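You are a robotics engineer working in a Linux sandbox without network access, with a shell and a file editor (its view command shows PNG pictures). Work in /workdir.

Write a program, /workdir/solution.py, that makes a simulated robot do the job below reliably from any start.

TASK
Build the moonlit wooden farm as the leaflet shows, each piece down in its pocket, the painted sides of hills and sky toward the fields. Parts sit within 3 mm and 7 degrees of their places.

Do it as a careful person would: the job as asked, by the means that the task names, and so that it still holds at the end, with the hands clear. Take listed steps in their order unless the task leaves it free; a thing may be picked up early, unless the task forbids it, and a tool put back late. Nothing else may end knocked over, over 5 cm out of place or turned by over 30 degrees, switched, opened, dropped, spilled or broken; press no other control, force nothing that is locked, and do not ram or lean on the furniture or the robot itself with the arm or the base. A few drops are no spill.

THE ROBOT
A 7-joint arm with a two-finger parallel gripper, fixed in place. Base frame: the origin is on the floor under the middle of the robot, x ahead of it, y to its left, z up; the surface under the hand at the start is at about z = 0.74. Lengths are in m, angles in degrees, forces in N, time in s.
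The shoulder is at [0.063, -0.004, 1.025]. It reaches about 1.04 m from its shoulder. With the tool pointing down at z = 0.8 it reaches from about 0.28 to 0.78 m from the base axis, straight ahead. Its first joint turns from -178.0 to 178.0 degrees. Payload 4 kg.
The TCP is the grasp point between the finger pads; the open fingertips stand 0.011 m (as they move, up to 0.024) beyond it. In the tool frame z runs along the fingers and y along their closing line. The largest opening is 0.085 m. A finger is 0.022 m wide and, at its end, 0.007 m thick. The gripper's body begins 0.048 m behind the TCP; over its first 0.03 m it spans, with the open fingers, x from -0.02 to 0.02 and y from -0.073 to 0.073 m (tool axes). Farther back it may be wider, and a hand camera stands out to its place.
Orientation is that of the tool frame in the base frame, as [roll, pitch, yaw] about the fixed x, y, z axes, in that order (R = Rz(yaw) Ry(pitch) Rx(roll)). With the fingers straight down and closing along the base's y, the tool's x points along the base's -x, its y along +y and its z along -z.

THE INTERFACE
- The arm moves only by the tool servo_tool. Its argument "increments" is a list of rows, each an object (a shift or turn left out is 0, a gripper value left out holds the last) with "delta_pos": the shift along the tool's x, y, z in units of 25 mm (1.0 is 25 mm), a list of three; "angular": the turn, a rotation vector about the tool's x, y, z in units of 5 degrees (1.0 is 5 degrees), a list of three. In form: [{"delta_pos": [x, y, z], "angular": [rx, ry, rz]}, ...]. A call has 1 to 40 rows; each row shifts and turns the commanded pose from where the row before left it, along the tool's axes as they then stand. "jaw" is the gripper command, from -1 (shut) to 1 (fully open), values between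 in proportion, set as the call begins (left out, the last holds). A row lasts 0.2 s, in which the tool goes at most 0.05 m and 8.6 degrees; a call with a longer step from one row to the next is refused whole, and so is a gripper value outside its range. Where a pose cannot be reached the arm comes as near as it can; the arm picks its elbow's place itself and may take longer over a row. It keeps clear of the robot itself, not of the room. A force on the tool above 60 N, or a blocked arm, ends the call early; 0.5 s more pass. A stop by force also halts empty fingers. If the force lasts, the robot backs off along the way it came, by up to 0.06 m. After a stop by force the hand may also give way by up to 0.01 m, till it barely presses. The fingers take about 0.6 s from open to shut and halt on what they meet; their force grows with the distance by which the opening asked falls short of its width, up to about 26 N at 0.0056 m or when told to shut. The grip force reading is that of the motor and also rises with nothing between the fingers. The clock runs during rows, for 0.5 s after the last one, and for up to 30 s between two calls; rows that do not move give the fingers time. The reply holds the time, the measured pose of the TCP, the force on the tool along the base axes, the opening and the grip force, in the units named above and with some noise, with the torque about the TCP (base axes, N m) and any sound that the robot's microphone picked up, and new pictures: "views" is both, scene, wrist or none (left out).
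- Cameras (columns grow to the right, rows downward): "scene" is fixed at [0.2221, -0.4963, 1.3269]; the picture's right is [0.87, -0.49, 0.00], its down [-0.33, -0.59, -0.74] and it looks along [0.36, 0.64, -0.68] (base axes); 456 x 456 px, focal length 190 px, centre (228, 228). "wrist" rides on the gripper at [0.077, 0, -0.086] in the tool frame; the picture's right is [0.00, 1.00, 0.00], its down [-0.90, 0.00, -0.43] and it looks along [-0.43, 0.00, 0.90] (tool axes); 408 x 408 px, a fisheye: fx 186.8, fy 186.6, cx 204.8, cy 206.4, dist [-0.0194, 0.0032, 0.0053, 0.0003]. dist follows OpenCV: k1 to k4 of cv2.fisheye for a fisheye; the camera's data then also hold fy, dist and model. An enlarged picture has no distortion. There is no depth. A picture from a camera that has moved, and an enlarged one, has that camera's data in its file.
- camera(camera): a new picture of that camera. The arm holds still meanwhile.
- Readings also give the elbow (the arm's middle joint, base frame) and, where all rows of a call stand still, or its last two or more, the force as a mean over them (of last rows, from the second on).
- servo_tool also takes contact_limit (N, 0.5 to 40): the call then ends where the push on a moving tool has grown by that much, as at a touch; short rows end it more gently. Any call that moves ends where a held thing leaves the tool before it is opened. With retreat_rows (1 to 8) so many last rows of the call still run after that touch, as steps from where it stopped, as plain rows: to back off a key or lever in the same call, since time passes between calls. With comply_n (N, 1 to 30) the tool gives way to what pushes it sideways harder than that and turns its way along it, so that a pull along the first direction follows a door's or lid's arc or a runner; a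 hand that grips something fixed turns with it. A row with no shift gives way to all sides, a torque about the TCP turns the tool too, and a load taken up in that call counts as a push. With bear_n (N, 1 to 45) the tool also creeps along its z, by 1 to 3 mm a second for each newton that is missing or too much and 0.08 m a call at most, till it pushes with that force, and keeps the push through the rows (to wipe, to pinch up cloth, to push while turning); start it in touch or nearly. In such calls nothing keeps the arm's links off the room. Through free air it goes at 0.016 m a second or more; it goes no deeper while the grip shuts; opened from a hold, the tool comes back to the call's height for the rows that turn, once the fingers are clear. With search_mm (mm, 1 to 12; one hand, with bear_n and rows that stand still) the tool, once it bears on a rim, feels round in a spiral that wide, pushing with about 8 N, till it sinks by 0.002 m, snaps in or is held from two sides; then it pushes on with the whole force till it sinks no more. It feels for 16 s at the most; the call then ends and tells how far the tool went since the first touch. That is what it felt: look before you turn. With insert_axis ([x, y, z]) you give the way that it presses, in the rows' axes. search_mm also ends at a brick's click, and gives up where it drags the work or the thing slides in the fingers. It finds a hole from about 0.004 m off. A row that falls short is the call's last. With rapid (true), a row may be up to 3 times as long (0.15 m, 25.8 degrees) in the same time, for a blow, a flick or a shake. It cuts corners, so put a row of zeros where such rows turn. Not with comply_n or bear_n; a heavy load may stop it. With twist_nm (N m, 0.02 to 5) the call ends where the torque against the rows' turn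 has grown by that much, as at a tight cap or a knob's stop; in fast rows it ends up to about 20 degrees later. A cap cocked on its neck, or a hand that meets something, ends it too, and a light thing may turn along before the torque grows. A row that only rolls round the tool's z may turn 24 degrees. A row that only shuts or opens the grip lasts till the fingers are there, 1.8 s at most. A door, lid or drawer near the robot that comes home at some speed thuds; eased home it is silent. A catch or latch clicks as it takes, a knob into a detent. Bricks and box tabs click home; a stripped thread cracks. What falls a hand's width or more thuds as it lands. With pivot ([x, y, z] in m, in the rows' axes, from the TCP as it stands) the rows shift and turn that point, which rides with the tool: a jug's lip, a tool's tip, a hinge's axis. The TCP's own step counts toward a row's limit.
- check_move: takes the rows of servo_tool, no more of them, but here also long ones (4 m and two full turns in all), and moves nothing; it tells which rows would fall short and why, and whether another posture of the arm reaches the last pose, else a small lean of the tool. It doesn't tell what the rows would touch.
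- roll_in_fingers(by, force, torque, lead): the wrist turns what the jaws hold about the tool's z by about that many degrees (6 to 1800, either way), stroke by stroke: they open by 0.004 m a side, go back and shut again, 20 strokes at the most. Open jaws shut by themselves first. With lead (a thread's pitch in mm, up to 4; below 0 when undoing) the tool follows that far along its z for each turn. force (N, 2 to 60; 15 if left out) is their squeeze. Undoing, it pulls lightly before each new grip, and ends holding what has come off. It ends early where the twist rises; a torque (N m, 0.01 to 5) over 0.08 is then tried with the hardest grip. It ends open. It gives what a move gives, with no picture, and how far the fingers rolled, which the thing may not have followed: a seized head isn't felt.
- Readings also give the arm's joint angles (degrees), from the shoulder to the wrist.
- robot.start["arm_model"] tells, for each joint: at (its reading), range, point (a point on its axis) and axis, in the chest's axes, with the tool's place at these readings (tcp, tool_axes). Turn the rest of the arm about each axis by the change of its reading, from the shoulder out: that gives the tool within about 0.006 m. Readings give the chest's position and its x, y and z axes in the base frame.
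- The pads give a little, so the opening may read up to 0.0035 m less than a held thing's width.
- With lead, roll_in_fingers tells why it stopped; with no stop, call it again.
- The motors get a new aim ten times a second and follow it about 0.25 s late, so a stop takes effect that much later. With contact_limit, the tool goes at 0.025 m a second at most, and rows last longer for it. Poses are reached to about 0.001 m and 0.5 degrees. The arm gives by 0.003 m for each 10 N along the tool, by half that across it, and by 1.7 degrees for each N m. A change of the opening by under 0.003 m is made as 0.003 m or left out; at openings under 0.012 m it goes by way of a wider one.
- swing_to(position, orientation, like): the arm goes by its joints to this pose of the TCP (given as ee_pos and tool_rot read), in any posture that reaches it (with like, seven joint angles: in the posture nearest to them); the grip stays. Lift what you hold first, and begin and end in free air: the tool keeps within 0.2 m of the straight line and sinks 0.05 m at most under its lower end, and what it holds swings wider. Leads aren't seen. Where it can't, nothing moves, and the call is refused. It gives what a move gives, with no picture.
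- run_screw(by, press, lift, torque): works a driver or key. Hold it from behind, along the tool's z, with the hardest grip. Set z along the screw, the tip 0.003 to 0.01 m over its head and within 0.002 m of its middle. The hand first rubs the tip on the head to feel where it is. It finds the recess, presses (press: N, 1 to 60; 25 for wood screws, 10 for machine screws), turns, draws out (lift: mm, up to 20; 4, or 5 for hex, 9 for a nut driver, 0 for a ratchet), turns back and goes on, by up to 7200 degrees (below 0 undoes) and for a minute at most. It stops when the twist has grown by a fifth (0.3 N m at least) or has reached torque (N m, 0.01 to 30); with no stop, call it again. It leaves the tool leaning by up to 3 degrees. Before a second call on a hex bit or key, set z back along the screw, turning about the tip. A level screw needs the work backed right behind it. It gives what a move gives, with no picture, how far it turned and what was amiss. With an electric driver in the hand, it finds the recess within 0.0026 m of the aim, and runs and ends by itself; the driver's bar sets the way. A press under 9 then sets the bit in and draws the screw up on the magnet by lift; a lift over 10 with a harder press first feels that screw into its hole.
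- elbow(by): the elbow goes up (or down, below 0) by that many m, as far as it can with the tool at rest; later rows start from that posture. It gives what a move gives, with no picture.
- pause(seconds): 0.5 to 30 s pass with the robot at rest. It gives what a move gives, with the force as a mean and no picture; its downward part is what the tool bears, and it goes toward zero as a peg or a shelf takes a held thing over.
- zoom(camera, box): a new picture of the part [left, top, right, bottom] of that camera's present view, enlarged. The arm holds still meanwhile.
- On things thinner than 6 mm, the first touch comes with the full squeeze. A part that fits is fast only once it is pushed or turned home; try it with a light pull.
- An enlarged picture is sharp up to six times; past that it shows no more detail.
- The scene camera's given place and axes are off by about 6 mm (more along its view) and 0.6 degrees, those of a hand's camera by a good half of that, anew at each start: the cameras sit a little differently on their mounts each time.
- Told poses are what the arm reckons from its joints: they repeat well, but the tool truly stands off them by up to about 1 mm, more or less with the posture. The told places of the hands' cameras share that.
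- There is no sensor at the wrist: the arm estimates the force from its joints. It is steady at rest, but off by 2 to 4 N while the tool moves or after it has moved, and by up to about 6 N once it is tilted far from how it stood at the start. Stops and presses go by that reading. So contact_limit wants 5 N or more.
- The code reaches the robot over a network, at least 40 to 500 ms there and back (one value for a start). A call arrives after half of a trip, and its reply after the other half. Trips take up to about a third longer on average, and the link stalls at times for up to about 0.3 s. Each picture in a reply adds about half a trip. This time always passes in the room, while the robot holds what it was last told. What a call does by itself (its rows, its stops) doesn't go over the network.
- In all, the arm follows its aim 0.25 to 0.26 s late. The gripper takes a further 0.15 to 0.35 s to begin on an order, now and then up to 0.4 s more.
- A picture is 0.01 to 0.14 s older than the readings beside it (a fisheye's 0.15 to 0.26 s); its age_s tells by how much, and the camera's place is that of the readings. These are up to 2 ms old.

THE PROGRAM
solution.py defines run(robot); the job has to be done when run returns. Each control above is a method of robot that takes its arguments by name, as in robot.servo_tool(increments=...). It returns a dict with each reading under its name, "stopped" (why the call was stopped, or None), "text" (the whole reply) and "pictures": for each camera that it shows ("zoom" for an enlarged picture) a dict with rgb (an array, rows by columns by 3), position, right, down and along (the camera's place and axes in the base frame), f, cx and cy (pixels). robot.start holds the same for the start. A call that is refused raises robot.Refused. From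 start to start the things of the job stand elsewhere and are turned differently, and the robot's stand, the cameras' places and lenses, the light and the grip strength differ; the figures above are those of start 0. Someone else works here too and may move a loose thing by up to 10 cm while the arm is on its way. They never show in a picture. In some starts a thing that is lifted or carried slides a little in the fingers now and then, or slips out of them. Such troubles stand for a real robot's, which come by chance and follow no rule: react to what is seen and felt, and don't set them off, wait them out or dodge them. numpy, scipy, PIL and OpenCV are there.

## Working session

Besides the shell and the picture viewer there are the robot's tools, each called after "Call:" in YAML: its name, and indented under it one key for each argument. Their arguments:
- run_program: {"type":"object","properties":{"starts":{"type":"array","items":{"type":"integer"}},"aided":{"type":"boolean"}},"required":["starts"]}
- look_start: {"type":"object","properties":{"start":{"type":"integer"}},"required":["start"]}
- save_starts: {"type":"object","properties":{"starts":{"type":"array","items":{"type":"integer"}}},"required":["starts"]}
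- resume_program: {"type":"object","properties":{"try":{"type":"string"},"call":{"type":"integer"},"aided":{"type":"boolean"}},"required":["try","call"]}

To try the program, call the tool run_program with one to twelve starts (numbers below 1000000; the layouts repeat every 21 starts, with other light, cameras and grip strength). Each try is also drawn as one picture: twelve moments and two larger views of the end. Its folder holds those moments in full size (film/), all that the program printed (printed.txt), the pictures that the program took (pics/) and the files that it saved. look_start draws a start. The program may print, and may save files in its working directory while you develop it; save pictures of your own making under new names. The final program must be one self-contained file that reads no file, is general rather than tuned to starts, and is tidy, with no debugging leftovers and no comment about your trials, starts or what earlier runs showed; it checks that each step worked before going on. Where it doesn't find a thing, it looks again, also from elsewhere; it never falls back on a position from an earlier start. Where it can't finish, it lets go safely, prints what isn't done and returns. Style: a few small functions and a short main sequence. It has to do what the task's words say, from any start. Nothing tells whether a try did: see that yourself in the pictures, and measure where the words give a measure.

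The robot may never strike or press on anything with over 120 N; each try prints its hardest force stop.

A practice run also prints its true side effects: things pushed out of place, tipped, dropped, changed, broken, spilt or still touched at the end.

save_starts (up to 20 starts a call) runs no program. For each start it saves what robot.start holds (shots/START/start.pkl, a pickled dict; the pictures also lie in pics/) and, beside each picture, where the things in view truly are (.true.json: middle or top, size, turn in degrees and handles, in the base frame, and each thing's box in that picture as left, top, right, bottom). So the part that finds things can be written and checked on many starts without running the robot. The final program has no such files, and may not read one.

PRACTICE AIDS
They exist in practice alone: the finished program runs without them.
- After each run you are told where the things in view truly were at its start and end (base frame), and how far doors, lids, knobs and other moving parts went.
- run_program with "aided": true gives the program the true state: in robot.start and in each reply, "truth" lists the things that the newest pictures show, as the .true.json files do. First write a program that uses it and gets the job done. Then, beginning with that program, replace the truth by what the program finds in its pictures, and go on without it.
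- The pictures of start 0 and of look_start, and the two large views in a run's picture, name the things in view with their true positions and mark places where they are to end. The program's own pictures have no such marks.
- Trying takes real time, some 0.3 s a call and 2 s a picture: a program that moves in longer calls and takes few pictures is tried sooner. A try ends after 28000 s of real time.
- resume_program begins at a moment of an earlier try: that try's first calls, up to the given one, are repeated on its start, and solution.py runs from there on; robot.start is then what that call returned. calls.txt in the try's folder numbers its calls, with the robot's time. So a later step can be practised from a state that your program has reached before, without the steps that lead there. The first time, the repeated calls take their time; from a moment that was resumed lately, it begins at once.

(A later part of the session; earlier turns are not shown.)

```bash
cd /workdir && cat src/20_kit.py src/50_arm.py src/60_plan.py
```

```text
# ---------------------------------------------------------------- the kit (sizes in mm)

TABLE_Z = 0.74
MAT_TOP, RACK_TOP, BOARD_TOP, RACK_DEPTH = 8.7 * MM, 22 * MM, 28 * MM, 10 * MM

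# In the board's frame x runs from the fields to the sky and y to the left.
# A pocket is (x, y, diameter) or (x, y, depth, width, turn).
POCKETS = {
    "green tile": (-70, 75, 31, 31, 45), "red tile": (-70, 15, 31, 31, 45), "olive tile": (-70, -45, 31, 31, 45),
    "farmhouse": (-6, -78, 27, 51, 0), "barn": (-13, 100, 27, 45, 0),
    "pumpkin": (-34, -15, 17), "silo": (-10, 48, 23),
    "left tree": (4, 5, 11), "middle tree": (4, -30, 11), "right tree": (-48, -112, 11),
    "wide hill": (30, 62.5, 10, 116, 0), "narrow hill": (30, -75, 10, 91, 0),
    "olive hill": (52, 0, 10, 241, 0), "moon": (71, -35, 9, 13, 0), "sky": (90, 0, 10, 241, 0),
}


def ring(radius, height, count=24):
    angles = np.linspace(0, 2 * np.pi, count, endpoint=False)
    return np.c_[radius * np.cos(angles), radius * np.sin(angles), np.full(count, height)]


def box(xs, ys, zs):
    return np.array(list(itertools.product(xs, ys, zs))) * MM


def block(depth, width, bottom, top):
    return box((-depth / 2, depth / 2), (-width / 2, width / 2), (bottom, top))


def bevelled(depth, width, height, bevel=0.9):
    return np.vstack([block(depth - 2 * x, width - 2 * y, z, height - z) for x, y, z in bevel * (1 - np.eye(3))])


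def lathed(*profile):
    return np.vstack([ring(radius, height) for radius, height in profile]) * MM


def gabled(length, *profile):
    return np.vstack([block(2 * half, length, height, height)[::2] for half, height in profile])


class Shape:
    """A kind of piece, as painted convex solids above its foot.

    It looks alike after a turn by 360 / folds (0: round), sinks so far into its pocket, can lie at these
    tilts about its y axis, and has holds for the fingers: (turn of the closing line from x, width, y, z).
    """

    def __init__(self, *solids, folds, sink, tilts, holds):
        self.solids, self.paint, self.folds, self.sink, self.holds = solids, solids[0][0], folds, sink * MM, holds
        self.twins = [turn(Z, yaw) for yaw in range(0, 360, 360 // (folds or 24))]
        self.body = [points for paint, points in solids if paint == self.paint]
        self.points = np.vstack([points for _, points in solids])
        lines = [np.linspace(points[:, None], points, 12).reshape(-1, 3) for _, points in solids if len(points) < 40]
        self.cloud = np.unique(np.vstack([self.points, *lines]).round(3), axis=0)
        self.size = np.ptp(self.points, axis=0)
        self.middle, self.long = Z * self.size[2] / 2, self.size[1] > 0.2
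        self.radius = np.linalg.norm(self.points - self.middle, axis=1).max()
        self.self_righting = (0, 20, 35) if self.size[2] < self.size[0] else [0]
        self.small = bool(self.radius < 0.05)
        self.rests = [turn(Y, tilt) for tilt in (0, *tilts)] + [turn(X, 90)] * (folds == 2 and self.small)


def tile(paint):
    return Shape((paint, bevelled(29.8, 29.8, 18.1)), folds=4, sink=8, tilts=[90],
                 holds=[(0, 30, 0, 14), (90, 30, 0, 14)])


def house(paint, width, height):
    return Shape((paint, bevelled(25.8, width - 0.2, height)), ("wood", block(10, 20, height, height + 5)),
                 folds=2, sink=8, tilts=(90, 180), holds=[(0, 26, 0, 24), (90, width, 0, 24)])


def roof(paint, length, tilts, *profile):
    return Shape((paint, gabled(length - 0.45, (15.75, 0), (16, 7.8), *profile)),
                 folds=2, sink=5, tilts=tilts, holds=[(0, 32, 0, 5), (90, length, 0, 10)])


def panel(paint, holds, *skyline):
    posts = [box((-4.5, 4.5), [y], (0, top)) for y, top in skyline]
    return Shape(*[(paint, np.vstack(pair)) for pair in zip(posts, posts[1:])],
                 folds=1, sink=8, tilts=(90, -90), holds=[(0, 9, *hold) for hold in holds])


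SHAPES = {
    "green tile": tile("green"), "red tile": tile("red"), "olive tile": tile("olive"),
    "farmhouse": house("white", 50, 40), "barn": house("red", 44, 36),
    "pumpkin": Shape(("orange", lathed((8.5, 9), (12.3, 13), (13.5, 20), (11.7, 26), (5, 29.5))),
                     ("orange", lathed((7.2, 0), (8, 0.8), (8, 9))), ("green", lathed((2, 29), (2, 35))),
                     folds=0, sink=8, tilts=(80, 143), holds=[(0, 27, 0, 20)]),
    "silo": Shape(("white", lathed((10, 0), (11, 1), (11, 55), (10, 56))), ("wood", lathed((4, 56), (4, 62))),
                  folds=0, sink=8, tilts=[90], holds=[(0, 22, 0, 36)]),
    "dome": Shape(("grey", lathed((12.6, 0), (13, 0.4), (12.9, 10.2), (9, 17), (0.3, 22.4))),
                  folds=0, sink=6, tilts=(120, 90, 150), holds=[(0, 26, 0, 7)]),
    "farmhouse roof": roof("grey", 56, [132], (0.7, 24.9)),
    "barn roof": roof("brown", 50, (122, 150), (10, 17.8), (0.5, 22.9)),
    "tree": Shape(("leaf", lathed((7, 17), (12.8, 22.8), (13, 32), (2.2, 65.7))), ("bark", lathed((5, 0), (5, 18))),
                  folds=0, sink=8, tilts=[108], holds=[(0, 26, 0, 27)]),
    "chimney": Shape(("red", bevelled(11.8, 11.8, 28, 0.75)),
                     folds=4, sink=15, tilts=[90], holds=[(0, 12, 0, 22), (90, 12, 0, 22)]),
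    "wide hill": panel("green", [(10, 57)], (-57.4, 36.4), (-5, 64.3), (20, 72.4), (57.4, 74.2)),
    "narrow hill": panel("green", [(-8, 57)], (-45, 72), (-18, 68.8), (10, 59.8), (45, 37.6)),
    "olive hill": panel("olive", [(55, 86), (38, 85), (-95, 83)],
                        (-119.8, 95.8), (-55, 82.6), (-15, 82.6), (45, 93.4), (80, 92.2), (119.8, 79)),
    "moon": Shape(("white", lathed((19.7, -3.8), (19.7, 3.8))[:, ::-1] + 116.5 * MM * Z),
                  ("navy", block(7.8, 11.7, 0, 98)),
                  folds=2, sink=8, tilts=[90], holds=[(0, 8, 0, 116), (90, 40, 0, 116)]),
    "sky": panel("navy", [(0, 127), (-75, 123)],
                 (-119.8, 129), (-80, 137.2), (-35, 141.4), (35, 141.4), (80, 137.2), (119.8, 129)),
}

# The leaflet's steps, and for the pieces that sit on another one, that one and the height on it.
FARMYARD = ["green tile", "red tile", "olive tile", "farmhouse", "barn", "pumpkin", "silo", "dome", "farmhouse roof",
            "barn roof", "left tree", "middle tree", "right tree", "chimney"]
STEPS = FARMYARD + ["wide hill", "narrow hill", "olive hill", "moon", "sky"]
STACKED = {"dome": ("silo", 56), "farmhouse roof": ("farmhouse", 40), "barn roof": ("barn", 36),
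           "chimney": ("farmhouse roof", 10)}
TOP_HEAVY = ["olive hill", "moon", "sky"]

BOARD = block(210, 280, -20, 0)
RACK = box((-106, 110), (-130, 130), (-14, 0))
LEAFLET = gabled(424, (130, 0), (4, 277)) + 128 * MM * X


# ---------------------------------------------------------------- the arm

DOWN, WRIST, LEAST_STRETCH = turn(X, 180), -0.31 * Z, 0.28


def fingertips(gap):
    """How far the fingertips stand beyond the TCP at this opening."""
    return np.sqrt(0.057 ** 2 - (gap / 2 - 0.005) ** 2) - 0.0325


def finger_links(gap):
    """The fingers in the tool's frame, as solids between two rectangles each."""
    tip, half = fingertips(gap) / MM, gap / 2 / MM
    levels = [(11, half, half + 7, tip), (11.5, half, half + 7, tip - 5), (12, half, half + 13.5, tip - 6),
              (12, half, half + 14, tip - 38), (20, half, half + 31, tip - 47),
              (20, 0, 63.5 + 0.2 * half, -60 - 0.58 * half), (20, 0, 50 + 0.5 * half, -100)]
    cuts = [box((-x, x), (inner, outer), [z]) for x, inner, outer, z in levels]
    return [np.vstack(pair) * (1, side, 1) for pair in zip(cuts, cuts[1:]) for side in (1, -1)]


@functools.lru_cache(None)
def hand_points(gap):
    """Points all over the fingers, the cameras and the wrist."""
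    cameras = [box((-57, 102), (-19, 19), (-122, -82)), box((35, 82), (-47, 47), (-168, -135))]
    points = [ring(39 if behind < 170 else 48, -behind) * MM for behind in (*range(100, 200, 10), *range(200, 360, 25))]
    for corners in finger_links(gap) + cameras:
        grid = corners.reshape(2, 2, 2, 3)
        for _ in range(3):
            count = 2 + int(np.abs(grid[1] - grid[0]).max() / (5 * MM if corners[:, 2].max() > -0.03 else 10 * MM))
            grid = np.linspace(grid[0], grid[1], count, axis=2)
        points.append(grid[np.pad(np.zeros(np.array(grid.shape[:3]) - 2, bool), 1, constant_values=True)])
    return np.vstack(points)


class Arm:
    """Moves the tool between poses and knows which poses it can reach."""

    def __init__(self, robot):
        self.robot, self.state = robot, robot.start
        self.aim, self.board = self.pose, None
        model = robot.start["arm_model"]
        chest = frame(np.transpose(robot.start["chest axes"]), robot.start["chest position"])
        self.rest, self.limits = np.radians(model["at"]), np.radians(model["range"]) + (0.07, -0.07)
        self.hinges, self.axes = apply(chest, model["point"]), unit(np.array(model["axis"]) @ chest[:3, :3].T)
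        self.tool = chest @ frame(np.transpose(model["tool_axes"]), model["tcp"])

    @property
    def pose(self):
        return frame(Rotation.from_euler("xyz", self.state["tool_rot"], degrees=True).as_matrix(), self.state["ee_pos"])

    @property
    def gap(self):
        return self.state["finger_gap"]

    def forward(self, joints):
        """The tool's pose and the Jacobian at these joint angles."""
        chain, hinges, axes = np.eye(4), [], []
        for hinge, axis, change in zip(self.hinges, self.axes, joints - self.rest):
            hinges.append(apply(chain, hinge))
            axes.append(chain[:3, :3] @ axis)
            rotation = cv2.Rodrigues(axis * change)[0]
            chain = chain @ frame(rotation, hinge - rotation @ hinge)
        pose = chain @ self.tool
        return pose, np.vstack([np.cross(axes, pose[:3, 3] - hinges).T, 0.3 * np.transpose(axes)])

    def twist(self, pose):
        """How far the hand is turned from having its camera on the side away from the robot."""
        heading = np.degrees(np.arctan2(pose[1, 0] + pose[0, 1], pose[0, 0] - pose[1, 1]))
        return (heading - self.bearing(pose[:3, 3]) + 180) % 360 - 180

    def coordinates(self, pose):
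        """A pose as position, lean from the vertical, and twist."""
        return np.r_[pose[:3, 3], unit(np.cross(-Z, pose[:3, 2])) * angle(-Z, pose[:3, 2]), self.twist(pose)]

    def pose_at(self, where):
        return shift(*where[:3]) @ turn(where[3:6], 1) @ turn(Z, self.bearing(where[:3]) + where[6]) @ DOWN

    def bearing(self, point):
        return np.degrees(np.arctan2(*(point - self.hinges[0])[1::-1]))

    def stretch(self, pose):
        """How far the wrist is from the shoulder."""
        return np.linalg.norm(apply(pose, WRIST) - self.hinges[1])

    def posture(self, pose):
        """Joint angles (degrees) that reach the pose with the elbow up and the wrist over the table, or None."""
        beside_table = self.board is not None and abs(apply(inverse(self.board) @ pose, WRIST)[1]) > 0.57
        if beside_table or self.stretch(pose) < LEAST_STRETCH:
            return None
        joints = np.radians([self.bearing(pose[:3, 3]), 35, 0, 80, 0, 65, self.twist(pose)])
        ease = np.array([1, 1, 0.2, 1, 1, 1, 1])
        for _ in range(25):
            reached, jacobian = self.forward(joints)
            rotation = cv2.Rodrigues(pose[:3, :3] @ reached[:3, :3].T)[0].ravel()
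            error = np.r_[pose[:3, 3] - reached[:3, 3], 0.3 * rotation]
            if np.linalg.norm(error) < MM:
                inside = (joints > self.limits[:, 0]).all() and (joints < self.limits[:, 1]).all()
                return np.degrees(joints) if inside and joints[3] > np.radians(14) else None
            jacobian = jacobian * ease
            step = jacobian.T @ np.linalg.solve(jacobian @ jacobian.T + 1e-4 * np.eye(6), error) * ease
            joints = joints + step * min(1, 0.5 / np.abs(step).max())
        return None

    def reaches(self, *poses):
        return all(self.posture(pose) is not None for pose in poses)

    def way(self, start, end, pace, ease=3):
        """The poses, a row apart, on a way that eases in and out and is straight but for rounding the robot's base."""
        a, b = self.coordinates(start), self.coordinates(end)
        base = self.hinges[0, :2]
        nearest = min(np.linalg.norm(a[:2] - base), np.linalg.norm(b[:2] - base), 0.27)
        for count in itertools.count(max(1, int(apart(start, end)[0] / pace), int(apart(start, end)[1] / 8))):
            speeds = np.minimum(np.minimum(np.arange(count), np.arange(count)[::-1]) + 1, ease)
            stops = a + (b - a) * (np.cumsum(speeds) / speeds.sum())[:, None]
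            outward = stops[:, :2] - base
            stops[:, :2] = base + unit(outward) * np.linalg.norm(outward, axis=1)[:, None].clip(nearest)
            poses = [self.pose_at(stop) for stop in stops]
            steps = np.array([apart(p, q) for p, q in zip([start] + poses, poses)])
            if (steps <= np.outer(speeds / ease, (pace, 8.2))).all():
                return poses

    def move(self, *targets, pace=45 * MM, rest=0, gap=None, **options):
        """Goes through the targets and rests for some rows. Returns why it was stopped, or None."""
        if gap is not None:
            options["jaw"] = float(np.clip(gap / 0.0425 - 1, -1, 1))
        poses = [self.aim]
        for target in targets:
            poses += self.way(poses[-1], target, pace)
        steps = [inverse(p) @ q for p, q in zip(poses, poses[1:])] + [np.eye(4)] * rest
        rows = [{"delta_pos": (step[:3, 3] / 0.025).tolist(),
                 "angular": (Rotation.from_matrix(step[:3, :3]).as_rotvec(degrees=True) / 5).tolist()}
                for step in steps]
        for first in range(0, len(rows), 40):
            self.state = self.robot.servo_tool(increments=rows[first:first + 40], **options)
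            if self.state["stopped"] and "as was asked" not in self.state["stopped"] or "reach" in self.state["text"]: note("  STOP", self.state["stopped"], self.state["wrist_force"], [l for l in self.state["text"].split("\n") if l.split(":")[0] not in self.state])  # DEV
            if self.state["stopped"]:
                break
        distance, degrees = apart(self.pose, poses[-1])
        if (distance > 3 * MM or degrees > 1.5) and not options.get("contact_limit"): note("  SHORT", distance * 1000, degrees, self.state["joint angles"])  # DEV
        arrived = max(distance / MM, 2 * degrees) < (1.8 if rest else 4) and not self.state["stopped"]
        self.aim = poses[-1] if arrived else self.pose
        return self.state["stopped"]

    def travel(self, *targets, **options):
        """Moves through what should be free air."""
        if self.move(*targets, **options):
            raise Failed(self.state["stopped"])

    def settle(self, target, point):
        """Goes to the target and, as the arm moves in coarse steps, lines a point of the tool up by slight tilts."""
        self.travel(target, pace=6 * MM)
        for attempt in range(8):
            lever = self.pose[:3, :3] @ point
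            miss = (apply(target, point) - apply(self.pose, point)) * (1, 1, 0)
            if np.linalg.norm(miss) < (0.25 + 0.03 * attempt) * MM:
                break
            if np.linalg.norm(miss) > 0.75 * MM or attempt % 3 == 2 or apart(self.aim, target)[1] > 1.5:
                self.travel(shift(*miss) @ self.aim)
            else:
                tilt = turn(np.cross(lever, miss), np.degrees(1 / (lever @ lever)))
                self.travel(about(self.aim[:3, 3], tilt) @ self.aim)
        self.attempts = attempt  # DEV

    def press(self, way, force):
        """Shifts the tool slowly along the way until it meets this force, and eases off again."""
        target = shift(*way) @ self.aim
        stopped = self.move(target, pace=max(1.5 * MM, np.linalg.norm(way) / 14), contact_limit=force)
        short = (target[:3, 3] - self.pose[:3, 3]) @ unit(way)
        reached = shift(*-short * unit(way)) @ target
        self.aim = reached if stopped else target
        if not stopped and short > MM:
            self.move(reached)

    def needs_swing(self, twist):
        return abs(twist - self.twist(self.aim)) > 45 or abs(self.state["joint angles"][2]) > 22

    def twist_to(self, twist):
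        """Makes a large twist on the spot by the joints, which also brings the elbow back up."""
        target = self.pose_at(np.r_[self.coordinates(self.aim)[:6], twist])
        joints = self.posture(target) if self.needs_swing(twist) else None
        if joints is None:
            return
        try:
            self.state = self.robot.swing_to(
                position=target[:3, 3].tolist(), like=joints.tolist(),
                orientation=Rotation.from_matrix(target[:3, :3]).as_euler("xyz", degrees=True).tolist())
        except self.robot.Refused:
            return
        self.aim = self.pose if self.state["stopped"] else target

    def grip(self, gap):
        self.move(rest=1, gap=gap)


class Eye:
    """The hand camera."""

    def __init__(self, arm):
        self.arm, self.lens = arm, View(arm.robot.start["pictures"]["wrist"])
        self.place = inverse(arm.pose) @ self.lens.told
        self.mount, self.gain = np.eye(4), 1.0

    def view(self, picture):
        view = View(picture, self.mount, self.gain)
        view.hidden = view.silhouette([apply(self.arm.pose, link) for link in finger_links(self.arm.gap)])
        return view

    def wide(self):
        return self.view(self.arm.robot.camera(camera="wrist")["pictures"]["wrist"])

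    def zoom(self, point, radius):
        """An enlarged picture of what lies within radius of the point."""
        camera = self.arm.pose @ self.place @ self.mount
        middle = self.lens.project(point, camera)
        half = np.clip(0.9 * self.lens.focal[0] * np.arctan(radius / np.linalg.norm(point - camera[:3, 3])), 30, 110)
        middle = middle.clip(half, len(self.lens.rgb) - half)
        box = np.r_[middle - half, middle + half].round().astype(int).tolist()
        return self.view(self.arm.robot.zoom(camera="wrist", box=box)["pictures"]["zoom"])

    def vantage(self, point, offset, twist=0.0):
        """The tool pose that puts the camera at point + offset, with the point well clear of the fingers."""
        lean = unit(np.cross(Z, offset)) * angle(Z, offset)
        return self.arm.pose_at(np.r_[point + offset, lean, twist]) @ turn(Y, 15) @ shift(*-self.place[:3, 3])


# ---------------------------------------------------------------- choosing a grasp

Plan = namedtuple("Plan", "cost grasp width target")
PICK_ROOM, RELEASE_ROOM = 8 * MM, 5 * MM


def pinches(shape):
    """The lines along which the fingers can close on a piece: a cost, a tool pose on the line, and the width."""
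    sides = (90, 270) if shape.folds else range(0, 360, 15)
    for (yaw, width, y, z), side in itertools.product(shape.holds, sides):
        awkward = 0 if shape.small else 2 * yaw + (y / 10) ** 2
        yield awkward, shift(0, y * MM, z * MM) @ turn(Z, yaw + side) @ DOWN, width * MM
    if shape.small:
        for side in (90, 270):
            yield 80, shift(*shape.middle) @ turn(X, side), shape.size[2]


def grasps(shape, pose, lean):
    """The ways to hold a piece with the hand leaning so far at most, as lists of variants of one direction.

    A variant is a cost, the tool's pose in the piece's frame, and the width.
    """
    asides = (0, 6, -6, 10, -10) + (14, -14) * bool(shape.folds)
    slope = 0.95 if not shape.small else 0.6 if shape.folds else 0.3
    for (awkward, line, width), pitch in itertools.product(pinches(shape), (-5, 5, *range(-180, 180, 10))):
        tool = line @ turn(Y, pitch)
        if angle(-Z, (pose @ tool)[:3, 2]) < lean and abs((pose @ tool)[2, 1]) < slope:
            variants = [(awkward + 0.3 * (12 - bite) ** 2 + 0.8 * aside ** 2,
                         tool @ shift(aside * MM, 0, bite * MM - fingertips(width)), width)
                        for bite in (12, 8, 4.5, 2.5, 0) for aside in asides]
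            yield sorted(variants, key=lambda variant: variant[0])


def plan_move(arm, relief, shape, pose, targets, lean):
    """The easiest way to take a piece to one of the targets, the hand leaning so far at most there; or None."""
    cramped, reachable = {}, {}

    def tightness(tool, gap):
        key = (tool.round(3) + 0).tobytes(), gap
        if key not in cramped:
            points = apply(tool, hand_points(gap))
            cramped[key] = next((cost for around, cost in ((1, np.inf), (2, 50), (4, 20), (7, 7))
                                 if relief.room(points, around) < 1.2 * MM), 0)
        return cramped[key]

    def reaches(tool, gap):
        key = (tool.round(2) + 0).tobytes(), tightness(tool, gap)
        if key not in reachable:
            short = np.outer((0, 0.012, 0.024), unit(tool[:3, 3] * (1, 1, 0)))
            approach = apply(tool, hand_points(gap)) - short[:, None]
            lift = max(0.07, 0.015 - relief.room(np.vstack(approach), 4)) if shape.small else 0.04
            reachable[key] = arm.reaches(shift(z=lift) @ tool, tool)
        return reachable[key]

    ways = []
    for variants in grasps(shape, pose, 65):
        pick = pose @ variants[0][1]
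        first = arm.twist(pick)
        for target in targets:
            place = target @ variants[0][1]
            if -place[2, 2] > np.cos(np.radians(lean + 1)):
                last = arm.twist(place)
                turning = 0.12 * abs(last - first) + 0.04 * abs(first - arm.state["joint angles"][6])
                twisted = (first ** 4 + last ** 4) / 70 ** 4
                picking = 100 * (1 + pick[2, 2] + abs(pick[2, 1]))
                placing = 120 * (1 + place[2, 2]) + 0.7 * angle(-Z, place[:3, 2])
                ways.append((turning + twisted + picking + placing, variants, target))
    best = Plan(np.inf, None, None, None)
    for effort, variants, target in sorted(ways, key=lambda way: way[0]):
        for cost, grasp, width in variants:
            ends = (pose @ grasp, width + PICK_ROOM), (target @ grasp, width + RELEASE_ROOM)
            if effort + cost < best.cost and tightness(*ends[0]) < np.inf:
                cost += effort + sum(tightness(*end) for end in ends)
                if cost < best.cost and all(reaches(*end) for end in ends):
                    best = Plan(cost, grasp, width, target)
    return best if best.cost < np.inf else None
```

View /tmp/b.png

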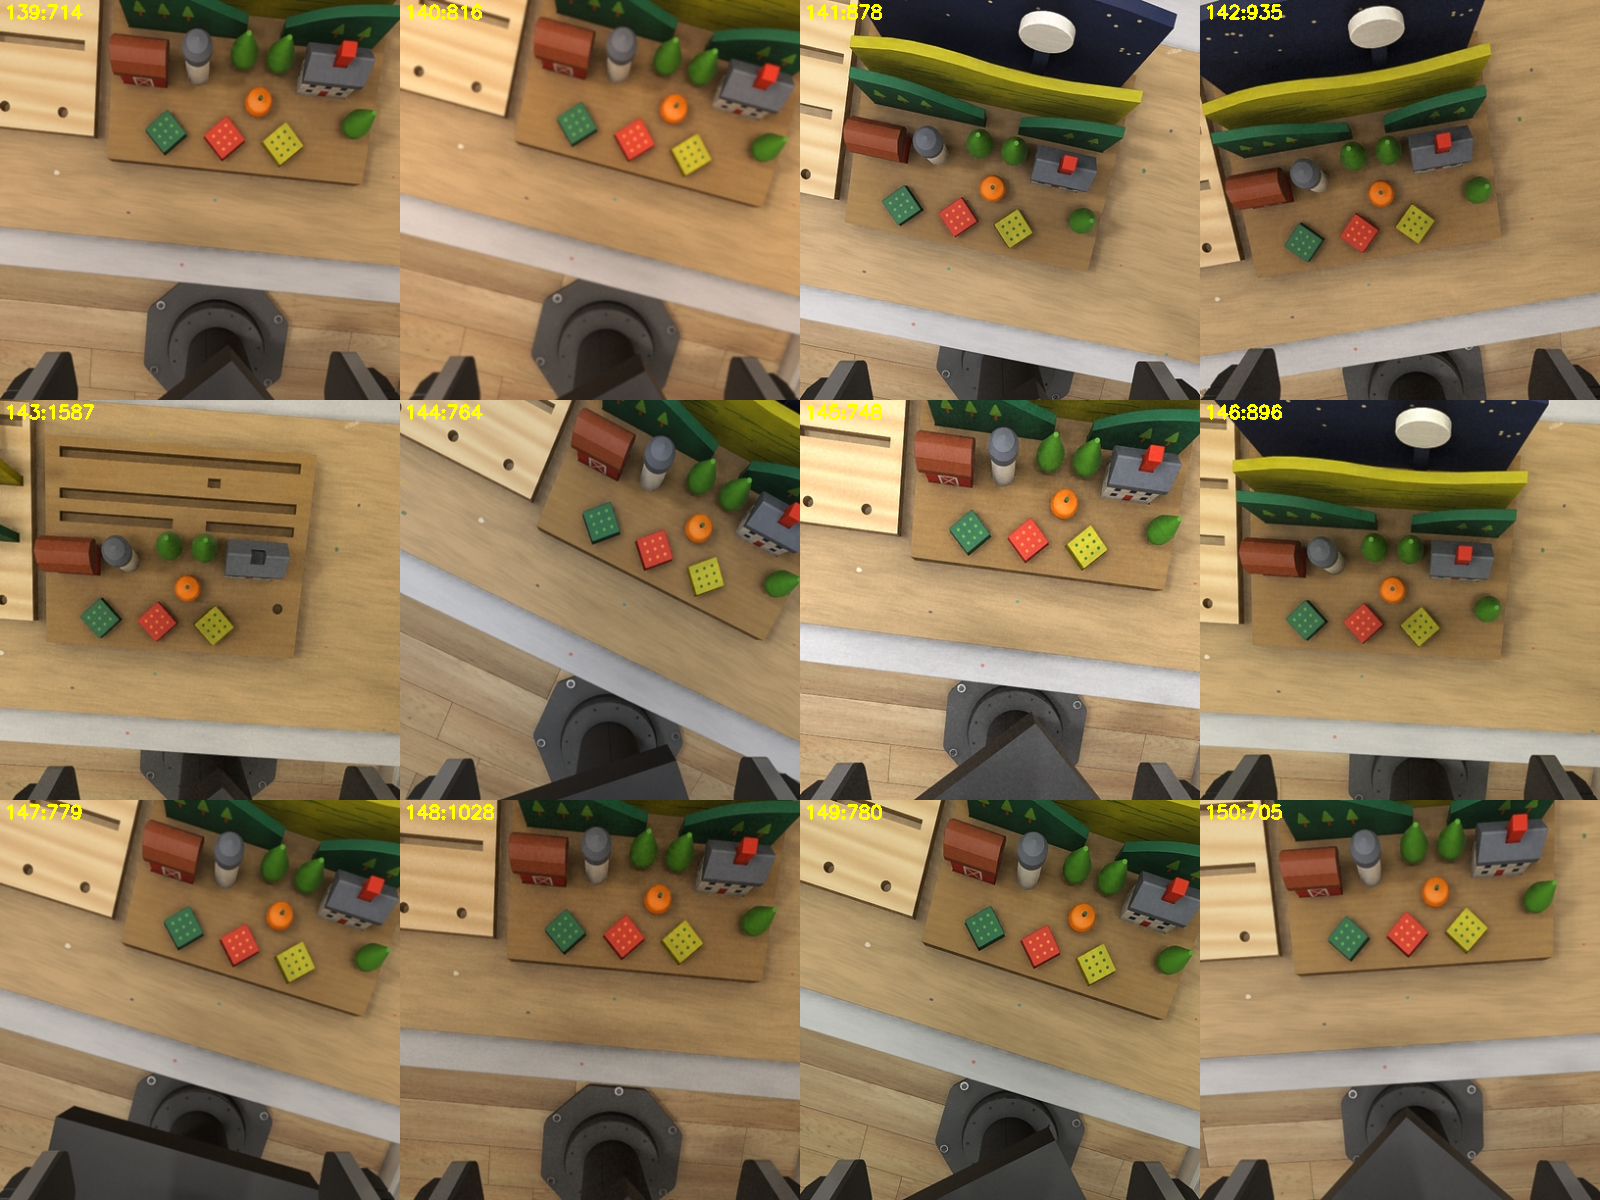

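```bash
cd /workdir && md5sum solution.py solution_final_031.py runs/031_start139/solution.py && python3 -m py_compile solution.py && grep -nE "DEV|open\(|pickle|truth|imwrite|note\(|keep\(" solution.py; grep -n "print(" solution.py; for d in runs/031_start*; do echo "== $d: $(uniq -c $d/printed.txt | tr -s ' ' | cut -c1-70 | tr '\n' '|')"; done
```

```text
8b0c86062e430c4499a93525ca8c6f15  solution.py
8b0c86062e430c4499a93525ca8c6f15  solution_final_031.py
8b0c86062e430c4499a93525ca8c6f15  runs/031_start139/solution.py
1613:            print("Trouble:", trouble)
1662:        print("Stopped:", trouble)
1664:    print("Not done: " + ", ".join(missing) if missing else "The farm is built.")
== runs/031_start139:  1 The farm is built.|
== runs/031_start140:  1 The farm is built.|
== runs/031_start141:  1 Trouble: stopped in row 5: the held thing left the tool; the comman| 1 Trouble: stopped in row 6: the held thing left the tool; the comman| 1 The farm is built.|
== runs/031_start142:  1 Trouble: stopped in row 1: the held thing left the tool; the comman| 1 Trouble: stopped in row 2: the held thing left the tool; the comman| 1 The farm is built.|
== runs/031_start143:  1 Trouble: stopped in row 6: the held thing left the tool; the comman| 1 Trouble: the sky has shifted in the fingers| 1 Trouble: the sky can't be reached| 1 Trouble: the tree is not where it was| 2 Trouble: the tree is not in sight| 107 Trouble: the sky can't be reached| 1 Not done: right tree, chimney, wide hill, narrow hill, olive hill, |
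== runs/031_start144:  1 Trouble: the moon does not sit home| 1 The farm is built.|
== runs/031_start145:  1 Trouble: the farmhouse has moved| 1 The farm is built.|
== runs/031_start146:  1 Trouble: stopped in row 5: the held thing left the tool; the comman| 1 Trouble: stopped in row 1: the held thing left the tool; the comman| 1 The farm is built.|
== runs/031_start147:  1 The farm is built.|
== runs/031_start148:  1 The farm is built.|
== runs/031_start149:  1 The farm is built.|
== runs/031_start150:  1 The farm is built.|
```

```bash
cd /workdir; cat src/45_pieces.py src/70_setup.py dev/util.py; cat runs/031_start143/pics/522_zoom.json; ls runs/031_start143/pics/*.png | sed 's/.*\///' | sort -n | head -24 | tr '\n' ' '
```

```text
# ---------------------------------------------------------------- pieces in pictures

Patch = namedtuple("Patch", "centre area gains corner")


def outline(shape, pose, view):
    """For each painted solid: its paint, its points on the piece's silhouette, their pixels and normals."""
    polygons = []
    for _, corners in shape.solids:
        pixels = view.project(apply(pose, corners))
        order = cv2.convexHull(pixels.astype(np.float32), returnPoints=False).ravel()
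        sides = np.roll(pixels[order], -1, 0) - pixels[order]
        normals = unit(sides[:, ::-1] * (1, -1))
        polygons.append((corners[np.r_[order, order[0]]], np.linalg.norm(sides, axis=1), normals,
                         (normals * pixels[order]).sum(1)))
    spacing = max(2, max(2 * MM, shape.radius / 25) / view.pixel_size(apply(pose, shape.middle)))
    for (paint, _), (corners, lengths, normals, _) in zip(shape.solids, polygons):
        ends = np.r_[0, np.cumsum(lengths)]
        along = np.linspace(0, ends[-1], min(300, int(ends[-1] / spacing) + 3))[1:-1]
        points = np.transpose([np.interp(along, ends, column) for column in corners.T])
        pixels, outward = view.project(apply(pose, points)), normals[np.searchsorted(ends, along) - 1]
        free = np.all([((pixels + outward) @ sides.T > limits).any(1) for _, _, sides, limits in polygons], 0)
        free &= view.shows(pixels) & view.shows(pixels + 3 * outward)
        if paint != "wood" and free.any():
            yield paint, points[free], pixels[free], outward[free]


def find_edges(shape, pose, view, ground, reach):
    """The silhouette's points in sight, their normals, and how many pixels out the edge truly is (or NaN)."""
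    span = max(3, reach * MM / view.pixel_size(apply(pose, shape.middle)))
    steps = np.arange(-span - 3, span + 3, 0.25)
    found = [(np.zeros((0, 3)), np.zeros((0, 2)), np.zeros(0))]
    for paint, points, pixels, normals in outline(shape, pose, view):
        lines = pixels[:, None] + steps[:, None] * normals[:, None]
        match, colour = cv2.blur(sample(view.paints[paint], lines), (7, 1)), sample(view.rgb, lines)
        drop = (match[:, :-24] - match[:, 24:]).clip(0)
        strength = drop * np.linalg.norm(colour[:, 15:-9] - colour[:, 9:-15], axis=-1)
        rows, top = np.arange(len(lines)), (strength / (1 + (steps[12:-12] / span) ** 2)).argmax(1)
        near = np.abs(steps[12:-12] - steps[top + 12, None]) < 2
        peak = (strength - 0.6 * strength[rows, top, None]).clip(1e-9) * near
        distinct = (drop[rows, top] > 0.2) & (strength[rows, top] > 2)
        offsets = np.where(distinct, peak @ steps[12:-12] / peak.sum(1), np.nan)
        inside, spots = pixels - 2 * normals, apply(pose, points)
        covered = (sample(view.painted, inside) > 0.7) & (match.max(1) < 0.5)
        in_sight = ~covered & (spots[:, 2] > ground.at(spots) - 3 * MM)
        found.append((points[in_sight], normals[in_sight], offsets[in_sight]))
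    return [np.concatenate(column) for column in zip(*found)]


def fit_piece(shape, pose, views, ground, play, reaches=(6, 4, 3, 2, 1.5), pivot=None):
    """Adjusts a piece's pose to its silhouettes, within a play (mm, degrees) along and about the pivot's axes."""
    pivot, step = shift(*apply(pose, shape.middle)) if pivot is None else pivot, np.zeros(7)
    stiffness = np.diag(1 / np.r_[play, 0.3] ** 2)

    def moved(step):
        return pivot @ nudge(step) @ inverse(pivot) @ pose

    for reach in reaches:
        equations = [np.zeros((0, 9))]
        for view in views:
            points, normals, offsets = find_edges(shape, moved(step), view, ground, reach)
            size = view.pixel_size(pivot[:3, 3]) / MM
            pixels = view.project(np.array([apply(moved(step + 0.1 * change), points) for change in np.eye(7)]))
            slopes = np.c_[((pixels[:6] - pixels[6]) * normals).sum(-1).T * size / 0.1, np.ones(len(points))]
            noise = np.full(len(points), np.hypot(0.15, 0.4 * size))
            equations.append(np.c_[slopes, offsets * size + slopes[:, :6] @ step[:6], noise][~np.isnan(offsets)])
        slopes, wanted, noise = np.split(np.vstack(equations), (7, 8), axis=1)
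        for _ in range(4):
            misfit = (slopes @ step[:, None] - wanted) / np.maximum(0.25 * reach, 2 * noise)
            weighted = slopes / (1 + misfit ** 2) / (4 * noise ** 2)
            step = np.linalg.solve(weighted.T @ slopes + stiffness, weighted.T @ wanted).ravel()
    return moved(step)


def likeness(shape, pose, views, ground):
    """How well the views show the piece in this pose, by its outline and its paints (0 to 1)."""
    edges, paints = [np.zeros(3)], [np.zeros(10)]
    for view in views:
        offsets = find_edges(shape, pose, view, ground, 2)[2]
        edges.append(np.nan_to_num(np.exp(-(offsets / np.hypot(1.2, MM / view.pixel_size(pose[:3, 3]))) ** 2)))
        match = np.full(view.hidden.shape, np.nan, np.float32)
        solids = [(paint, ground.cut(apply(pose, corners))) for paint, corners in shape.solids]
        for paint, corners in sorted(solids, key=lambda solid: -np.linalg.norm(solid[1].mean(0) - view.pose[:3, 3])):
            np.copyto(match, view.paints[paint], where=view.silhouette([corners]) > view.hidden)
        paints.append(match[(match > 0.4) | (match >= 0) & (view.painted < 0.7)] > 0.4)
    return np.concatenate(edges).mean() * np.concatenate(paints).mean()


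def fit_cases(shape, pose, views, ground, cases, pivot=None):
    """The score and the pose that each case leads to: a play, the reaches, and how unlikely the case is."""
    poses = [fit_piece(shape, pose, views, ground, play, reaches, pivot) for play, reaches, _ in cases]
    return [(likeness(shape, pose, views, ground) - doubt, pose) for pose, (_, _, doubt) in zip(poses, cases)]


def likeliest(finds):
    return max(finds, key=lambda find: find[0])


def showing(views, shape, pose):
    return [view for view in views if view.shows(view.project(apply(pose, shape.points))).mean() > 0.25]


def stars(pose, views):
    """The area (mm2) of the bright specks that the views show on the front of a sky in this pose."""
    face = apply(pose, np.stack(np.meshgrid(-4.5, range(-105, 105), range(50, 122)), -1)[:, 0] * MM)
    area = 0
    for view in views:
        if apply(inverse(pose), view.pose[:3, 3])[0] < -0.02:
            pixels = view.project(face)
            specks = cv2.morphologyEx(sample(view.rgb, pixels)[..., 0], cv2.MORPH_TOPHAT, np.ones((15, 15))) > 30
            area += np.sum(specks & (cv2.blur(sample(view.paints["navy"], pixels), (21, 21)) > 0.7))
    return area


def dots(pose, views):
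    """How clearly the views show the dots on top of a tile in this pose; below 0 where they show a plain face."""
    grid = apply(pose, np.stack(np.meshgrid(range(-8, 9, 4), range(-8, 9, 4), 18), -1)[:, :, 0] * MM)
    evidence = 0
    for view in views:
        pixels = view.project(grid)
        if unit(view.pose[:3, 3] - grid[2, 2]) @ pose[:3, 2] > 0.35 and view.shows(pixels).all():
            colours = np.log(sample(view.rgb, pixels).clip(0) + 10)
            on, between = (np.median(colours[first::2, first::2], (0, 1)) for first in (0, 1))
            evidence += np.linalg.norm(on - between) - 0.3
    return evidence


def trimmings(shape, pose, view):
    """How well the view shows the parts of a piece that have another paint than its body."""
    return sum(cv2.mean(view.paints[paint], np.uint8(view.silhouette([apply(pose, corners)])))[0]
               for paint, corners in shape.solids if paint not in (shape.paint, "wood"))


def patches(shape, view, taken):
    """The patches of the piece's paint outside the taken area, with what covering each pixel near them gains."""
    match = np.where((view.hidden > 0) | (taken > 0), 0.4, view.paints[shape.paint])
    _, labels, boxes, centres = cv2.connectedComponentsWithStats(
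        cv2.morphologyEx(np.uint8(match > 0.55), cv2.MORPH_OPEN, np.ones((4, 4))))
    for label, ((left, top, width, height, area), centre) in enumerate(zip(boxes, centres)):
        size = view.pixel_size(view.on_level(centre, TABLE_Z))
        if label and 0.25 * np.prod(np.sort(shape.size)[:2]) < area * size ** 2 < 40 * shape.radius ** 2:
            border = int(2 * shape.radius / size)
            gains = np.pad(np.where((labels == 0) | (labels == label), match - 0.5, -0.1), border, constant_values=-0.1)
            gains = np.float32(gains[top:top + height + 2 * border, left:left + width + 2 * border])
            yield Patch(centre, area, gains, (left - border, top - border))


def cover(shape, view, patch, floor, attitude):
    """A rough score for a piece in this attitude on a floor, and its pose where it covers the patch best."""
    middle = np.vstack(shape.body).mean(0)
    level = floor - apply(attitude, shape.points - middle)[:, 2].min()
    pose = shift(*view.on_level(patch.centre, level)) @ attitude @ shift(*-middle)
    polygons = [view.project(apply(pose, corners)) for corners in shape.body]
    corner, extent = np.vstack(polygons).min(0), np.ptp(np.vstack(polygons), axis=0).astype(int) + 1
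    mask = filled(np.minimum(extent[::-1], patch.gains.shape), [pixels - corner for pixels in polygons])
    _, gain, _, at = cv2.minMaxLoc(cv2.matchTemplate(patch.gains, mask, cv2.TM_CCORR))
    pose = shift(*view.on_level(patch.centre - corner + at + patch.corner, level)) @ attitude @ shift(*-middle)
    return gain / max(patch.area, mask.sum()) + 0.1 * trimmings(shape, pose, view), pose


def guesses(shape, view, taken, ground, attitudes):
    """A rough score and pose for each patch of the piece's paint; more of that paint around it counts against it."""
    for patch in patches(shape, view, taken):
        floor = ground.at(view.on_level(patch.centre, TABLE_Z + BOARD_TOP))
        score, pose = likeliest(cover(shape, view, patch, floor, attitude) for attitude in attitudes)
        body = np.uint8(view.silhouette([apply(pose, corners) for corners in shape.body]))
        around = cv2.dilate(body, disc(8)) - cv2.dilate(body, disc(3))
        yield score - 0.4 * cv2.mean(view.paints[shape.paint], around)[0], pose


def fit_resting(shape, pose, views, ground, lean):
    """The likeness and pose of a piece that rests on something, leaning by up to about so many degrees."""
    views = showing(views, shape, pose)
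    pose = fit_piece(shape, pose, views, ground, (20, 20, 5, lean, lean, 15), (8, 8, 5, 3))
    corners = apply(pose, shape.points)
    levels = np.sort(ground.at(corners))
    gaps = corners[:, 2].min() - levels[np.diff(levels, prepend=0) > 3 * MM]
    if pose[2, 2] > 0.99 and ground.at(pose[:3, 3]) > TABLE_Z + 2 * MAT_TOP:
        gaps = np.r_[gaps, gaps[-1] + (shape.sink if levels[-1] > TABLE_Z + RACK_TOP + 3 * MM else RACK_DEPTH)]
    propped = gaps[-1] > 5 * MM or lean > 1 and np.abs(gaps).min() > 3 * MM
    poses = [fit_piece(shape, shift(z=-gap) @ pose, views, ground, (20, 20, 0.4, lean, lean, 15), (5, 3, 1.5))
             for gap in [*gaps[gaps < 14 * MM]] + [0] * int(propped)]
    return likeliest((likeness(shape, pose, views, ground), pose) for pose in poses)


def fit_astride(shape, pose, views, ground):
    """For a piece over the edge of a step: the scores and poses that starting from various leans leads to."""
    if pose is not None and np.ptp(ground.at(apply(pose, shape.points))) > 3 * MM:
        for axis in ring(1, 0, 8):
            leaning = about(apply(pose, shape.middle), turn(axis, 15)) @ pose
            score, fitted = fit_resting(shape, leaning, views, ground, 10)
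            yield score - 0.035, fitted


def find_piece(shape, views, taken, ground, enough=1.0):
    """The likeness and the pose of the best match for a piece; standing counts as likelier than fallen or leaning."""
    best = (0.0, None)
    for fallen, rest in enumerate(shape.rests):
        attitudes = [turn(Z, yaw) @ rest for yaw in range(0, 360 if fallen else 360 // (shape.folds or 360), 15)]
        rough = [guess for view, mask in zip(views, taken) for guess in guesses(shape, view, mask, ground, attitudes)]
        for _, pose in sorted(rough, key=lambda guess: -guess[0])[:4]:
            flips = (0, 180) if fallen or shape.folds == 1 else [0]
            for flip, lean in itertools.product(flips, (0.01, 10)):
                flipped = about(apply(pose, shape.middle), turn(Z, flip)) @ pose
                score, fitted = fit_resting(shape, flipped, views, ground, lean)
                best = likeliest([best, (score - 0.04 * bool(fallen) - 0.005 * lean, fitted)])
            if best[0] > enough:
                return best
    return best


# ---------------------------------------------------------------- getting to know the table

SURVEY = [(-0.1, -0.33), (-0.1, -0.11), (-0.1, 0.11), (-0.1, 0.33),
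          (0.15, 0.33), (0.15, 0.11), (0.13, -0.11), (0.13, -0.33)]
STANDPOINTS = [shift(), shift(0.03, 0.08), shift(-0.06, -0.08)]
FIXED, SLIDING = [1e-5] * 6, (1, 1, 1e-5, 1e-5, 1e-5, 0.1)


def fly(arm, target):
    """Goes to a pose through free air, twisting the hand first, and comes to rest."""
    arm.twist_to(arm.twist(target))
    arm.travel(target, rest=3)


def find_board(arm, eye):
    fly(arm, frame(arm.aim[:3, :3], (*arm.aim[:2, 3], TABLE_Z + 0.34)))
    for reach, bearing in itertools.product((0.47, 0.58), (-20, 30, -60, 70)):
        fly(arm, eye.vantage(apply(turn(Z, bearing), (reach, 0, TABLE_Z)), 0.45 * Z))
        view = eye.zoom(match_board(eye.wide())[:3, 3], 0.15)
        board, _, share = fit_board([view], match_board(view), eye.mount, (5, 4, 2), (10, 10, 10, 1, 1, 3), FIXED)
        if share > 0.7:
            return board
    raise Failed("the board is not in sight")


def calibrate(arm, eye, board):
    """Finds how the camera truly sits, from tilted, shifted and turned views of the board; returns the board's pose."""
    centre, views = board[:3, 3], []
    tilted = [eye.vantage(centre, board[:3, :3] @ offset)
              for offset in ((0, 0.13, 0.2), (0.12, 0, 0.2), (0, -0.13, 0.2))]
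    stations = (-0.13, 0.2, 0), (0.13, 0.2, 0), (0, 0.2, 0), (0, 0.1, 110), (0, 0.1, -110), (0, 0.1, 0)
    level = [arm.pose_at(np.r_[apply(board, (0, y, z)), 0, 0, 0, twist]) for y, z, twist in stations]
    fly(arm, shift(z=0.12) @ level[2])
    for index, pose in enumerate(tilted + level):
        fly(arm, pose)
        views.append(eye.zoom(centre, 0.1) if index < 6 else eye.zoom(centre + 0.02 * pose[:3, 0], 0.06))
    for some, reaches in ((views[:6], (5, 4, 3)), (views, (10, 7, 4, 3, 2, 1, 1))):
        board, eye.mount, share = fit_board(some, board, eye.mount, reaches,
                                            (10, 10, 2, 0.1, 0.1, 2), (4, 4, 4, 0.5, 0.5, 0.5))
    note("CAL", share, vec(eye.mount), vec(board))  # DEV
    if share < 0.6:
        raise Failed("the camera could not be calibrated")
    fly(arm, shift(z=0.12) @ level[2])
    return shift(*board[:3, 3]) @ turn(Z, np.degrees(np.arctan2(board[1, 0], board[0, 0])))


def survey(arm, eye, board):
    """Views from high above the table around the board."""
    views = []
    for x, y in SURVEY:
        fly(arm, eye.vantage(apply(board, (x, y, -0.02)), 0.42 * Z))
        views.append(eye.zoom(apply(board, (x, y, -0.02)), 0.22))
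    return views


def read_scene(views, eye, board):
    """Sets the camera's colours by a survey, and finds the pieces in it."""
    eye.gain = colour_gain(views, board)
    for view in views:
        view.balance(eye.gain)
    scene = Scene(board, views)
    scene.search_lost(views)
    return scene


def explore(arm, eye):
    """Finds the board and what is around it; where that fails, looks again from elsewhere."""
    for standpoint in STANDPOINTS:
        try:
            arm.board = calibrate(arm, eye, find_board(arm, eye))
            return read_scene(survey(arm, eye, arm.board @ standpoint), eye, arm.board)
        except Failed:
            if standpoint is STANDPOINTS[-1]:
                raise


import sys,pickle,time,json,glob,types;sys.path.insert(0,'/workdir/dev')
from core import *
from mont import mont
np.set_printoptions(suppress=True,precision=2,linewidth=200)
def load(run):
    d=pickle.load(open(f'/workdir/runs/{run}/log.pkl','rb'));V=[]
    for i,l in enumerate(d['log']):
        v=View.__new__(View);v.__dict__.update(l);v.raw=cv2.imdecode(l['png'],1);v.hidden=np.zeros(v.raw.shape[:2],np.float32);v.rgb=(v.raw*l['gain']).astype(np.float32);v.index=i;V.append(v)
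    return V,d
def vec(T): return np.r_[T[:3,3]*1000,Rotation.from_matrix(T[:3,:3]).as_rotvec(degrees=True)]
def bgr(v,txt=None):
    im=np.ascontiguousarray(v.rgb.clip(0,255).astype(np.uint8)[:,:,::-1])
    if txt is not None: cv2.putText(im,str(txt),(5,20),0,.7,(0,255,255),2)
    return im
def truth(s):
    T={}
    for c in('scene','wrist'):
        for x in json.load(open(f'/workdir/shots/{s%21}/pics/000_{c}.true.json'))['things']: T[x['name'],tuple(x['centre'])]=x
    return list(T.values())
def true_board(s):
    sky=[x for x in truth(s) if 'sky' in x['name']][0]
    return shift(*sky['centre'][:2],.769)@turn(Z,sky['yaw']+90)@shift(-.118,-.28)
def fake_arm(s=0): return Arm(types.SimpleNamespace(start=pickle.load(open(f'/workdir/shots/{s}/start.pkl','rb'))))
NAMES={'night sky panel':'sky','olive hill panel':'olive hill','wide green hill':'wide hill','narrow green hill':'narrow hill','wooden moon':'moon','wooden tree':'tree','green field tile':'green tile','red field tile':'red tile','olive field tile':'olive tile','wooden barn':'barn','barn roof':'barn roof','wooden farmhouse':'farmhouse','farmhouse roof':'farmhouse roof','wooden chimney':'chimney','wooden silo':'silo','silo dome':'dome','wooden pumpkin':'pumpkin'}
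def load13(s):
    V,d=load(f'013_start{s}');B,M=pickle.load(open('/workdir/dev/cal13.pkl','rb'))[s]
    px=np.vstack([v.raw[::4,::4].reshape(-1,3) for v in V[10:18]]).astype(float);g=190/np.median(px[(px.min(1)>110)&(px.max(1)<1.3*px.min(1))],0)
    for v in V: v.pose=v.told@M;v.gain=g;v.balance(g)
    return V,B,M
S13=(0,1,2,4,7,8,10,13,14,15)

def load78():
    M=nudge([-2.3,-.8,-3.5,0,.05,-.12]);o={}
    for n in '78':
        for i,l in enumerate(pickle.load(open(f'/workdir/runs/00{n}_start0/log.pkl','rb'))):
            if l['tag'] not in('hand','multi'): v=o[f'{n}.{i}']=View(l['pic'],M,190/np.array([191.9,192.6,194.0]));v.tag=l['tag']
    return o
PC=dict(green=(120,160,0),leaf=(0,255,0),olive=(0,220,220),orange=(0,140,255),brown=(30,60,130),red=(0,0,255),navy=(255,0,0),grey=(200,0,200),white=(255,255,255),wood=(70,70,70))
def labels(v):
    im=np.zeros(v.rgb.shape,np.uint8)
    for n,c in PC.items(): im[v.paints[n]>.5]=c
    return im
def draw(im,v,shape,pose,col=(255,255,0),k=1):
    for _,_,px,_ in outline(shape,pose,v):
        for u in px: cv2.circle(im,tuple(((u+.5)*k-.5).round().astype(int)),0 if k<2 else 1,col,-1)
    return im
def cmp_truth(s,name,pose):
    c=apply(pose,SHAPES[name].middle);T=[x for x in truth(s) if NAMES.get(x['name'])==name]
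    if not T: return ''
    x=min(T,key=lambda x:np.linalg.norm(c-x['centre']));return 'err %s tilt %d'%(((c-x['centre'])*1000).round(1),x['tilt'])
def loadf(run):
    V,d=load(run)
    class L(list):
        def __getitem__(s,i):
            if isinstance(i,slice): return [s[k] for k in range(*i.indices(len(s)))]
            v=list.__getitem__(s,i)
            if not hasattr(v,'paints'): v.balance(v.gain);v.hidden=v.silhouette([apply(v.tool,l) for l in finger_links(v.gap)])
            return v
    return L(V),d
def sheet(ims,cols,out,size=None):
    if size: ims=[cv2.resize(i,(size,size),interpolation=cv2.INTER_AREA) for i in ims]
    ims=ims+[ims[0]*0]*(-len(ims)%cols)
    cv2.imwrite(out,np.vstack([np.hstack(ims[k:k+cols]) for k in range(0,len(ims),cols)]))
def loadf(run):
    d=pickle.load(open(f'/workdir/runs/{run}/log.pkl','rb'))
    class L:
        @functools.lru_cache(10)
        def one(s,i):
            l=d['log'][i];v=View.__new__(View);v.__dict__.update(l);v.raw=cv2.imdecode(l['png'],1);v.hidden=np.zeros(v.raw.shape[:2],np.float32);v.index=i
            v.balance(v.gain if np.ndim(v.gain) else d['log'][-1]['gain']);v.hidden=v.silhouette([apply(v.tool,l) for l in finger_links(v.gap)]);return v
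        def __getitem__(s,i): return [s.one(k) for k in range(*i.indices(len(s)))] if isinstance(i,slice) else [s.one(k) for k in i] if isinstance(i,(list,tuple)) else s.one(i)
        def __len__(s): return len(d['log'])
    return L(),d
@functools.lru_cache(1)
def RUN(r,s): return loadf(f'{r}_start{s}')
def offline(r,s):
    """a Builder with the scene that run r found at start s, without a robot"""
    V,d=RUN(r,s);B=[k[2] for k in d['keep'] if k[0]=='board'][0];idx=d['keep'][0][3]
    sc=Scene(B,V[idx]);F=[k for k in itertools.takewhile(lambda k:k[0]!='board',d['keep'])][1:]
    for p,k in zip(sc.pieces,F):
        p.pose=[k[2] for k in F if k[1]==p.name][sum(q.name==p.name and q.pose is not None for q in sc.pieces)];p.resolve(p.middle-B[:3,3],[])
    b=Builder.__new__(Builder);b.arm=fake_arm(s%21);b.eye=Eye(b.arm);b.scene=sc;b.held=None;b.arm.board=B
    return b
@functools.lru_cache(1)
def SURVEYS(): return pickle.load(open('/workdir/dev/surveys.pkl','rb'))
def mkview(l,gain=1.0):
    v=View.__new__(View);v.__dict__.update(l);v.raw=cv2.imdecode(l['png'],1);v.hidden=np.zeros(v.raw.shape[:2],np.float32)
    v.hidden=v.silhouette([apply(v.tool,l) for l in finger_links(v.gap)])
    if gain is not None: v.balance(gain)
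    return v
def old_gain(views):
    colours = np.vstack([view.raw[::4, ::4].reshape(-1, 3) for view in views])
    return 190 / np.median(colours[(colours.min(1) > 100) & (colours.max(1) < 1.3 * colours.min(1))], 0)
{"position": [0.5147, -0.2689, 1.0058], "right": [0.7068, -0.7074, 0.0078], "down": [-0.6401, -0.6346, 0.4332], "along": [-0.3015, -0.3112, -0.9013], "f": 459.8, "cx": 188.9, "cy": -36.3, "age_s": 0.211}000_scene.png 000_wrist.png 005_wrist.png 006_zoom.png 012_zoom.png 014_zoom.png 017_zoom.png 019_zoom.png 022_zoom.png 024_zoom.png 028_zoom.png 032_zoom.png 036_zoom.png 040_zoom.png 044_zoom.png 047_zoom.png 049_zoom.png 052_zoom.png 054_zoom.png 057_zoom.png 059_zoom.png 065_zoom.png 069_zoom.png 073_zoom.png 
```

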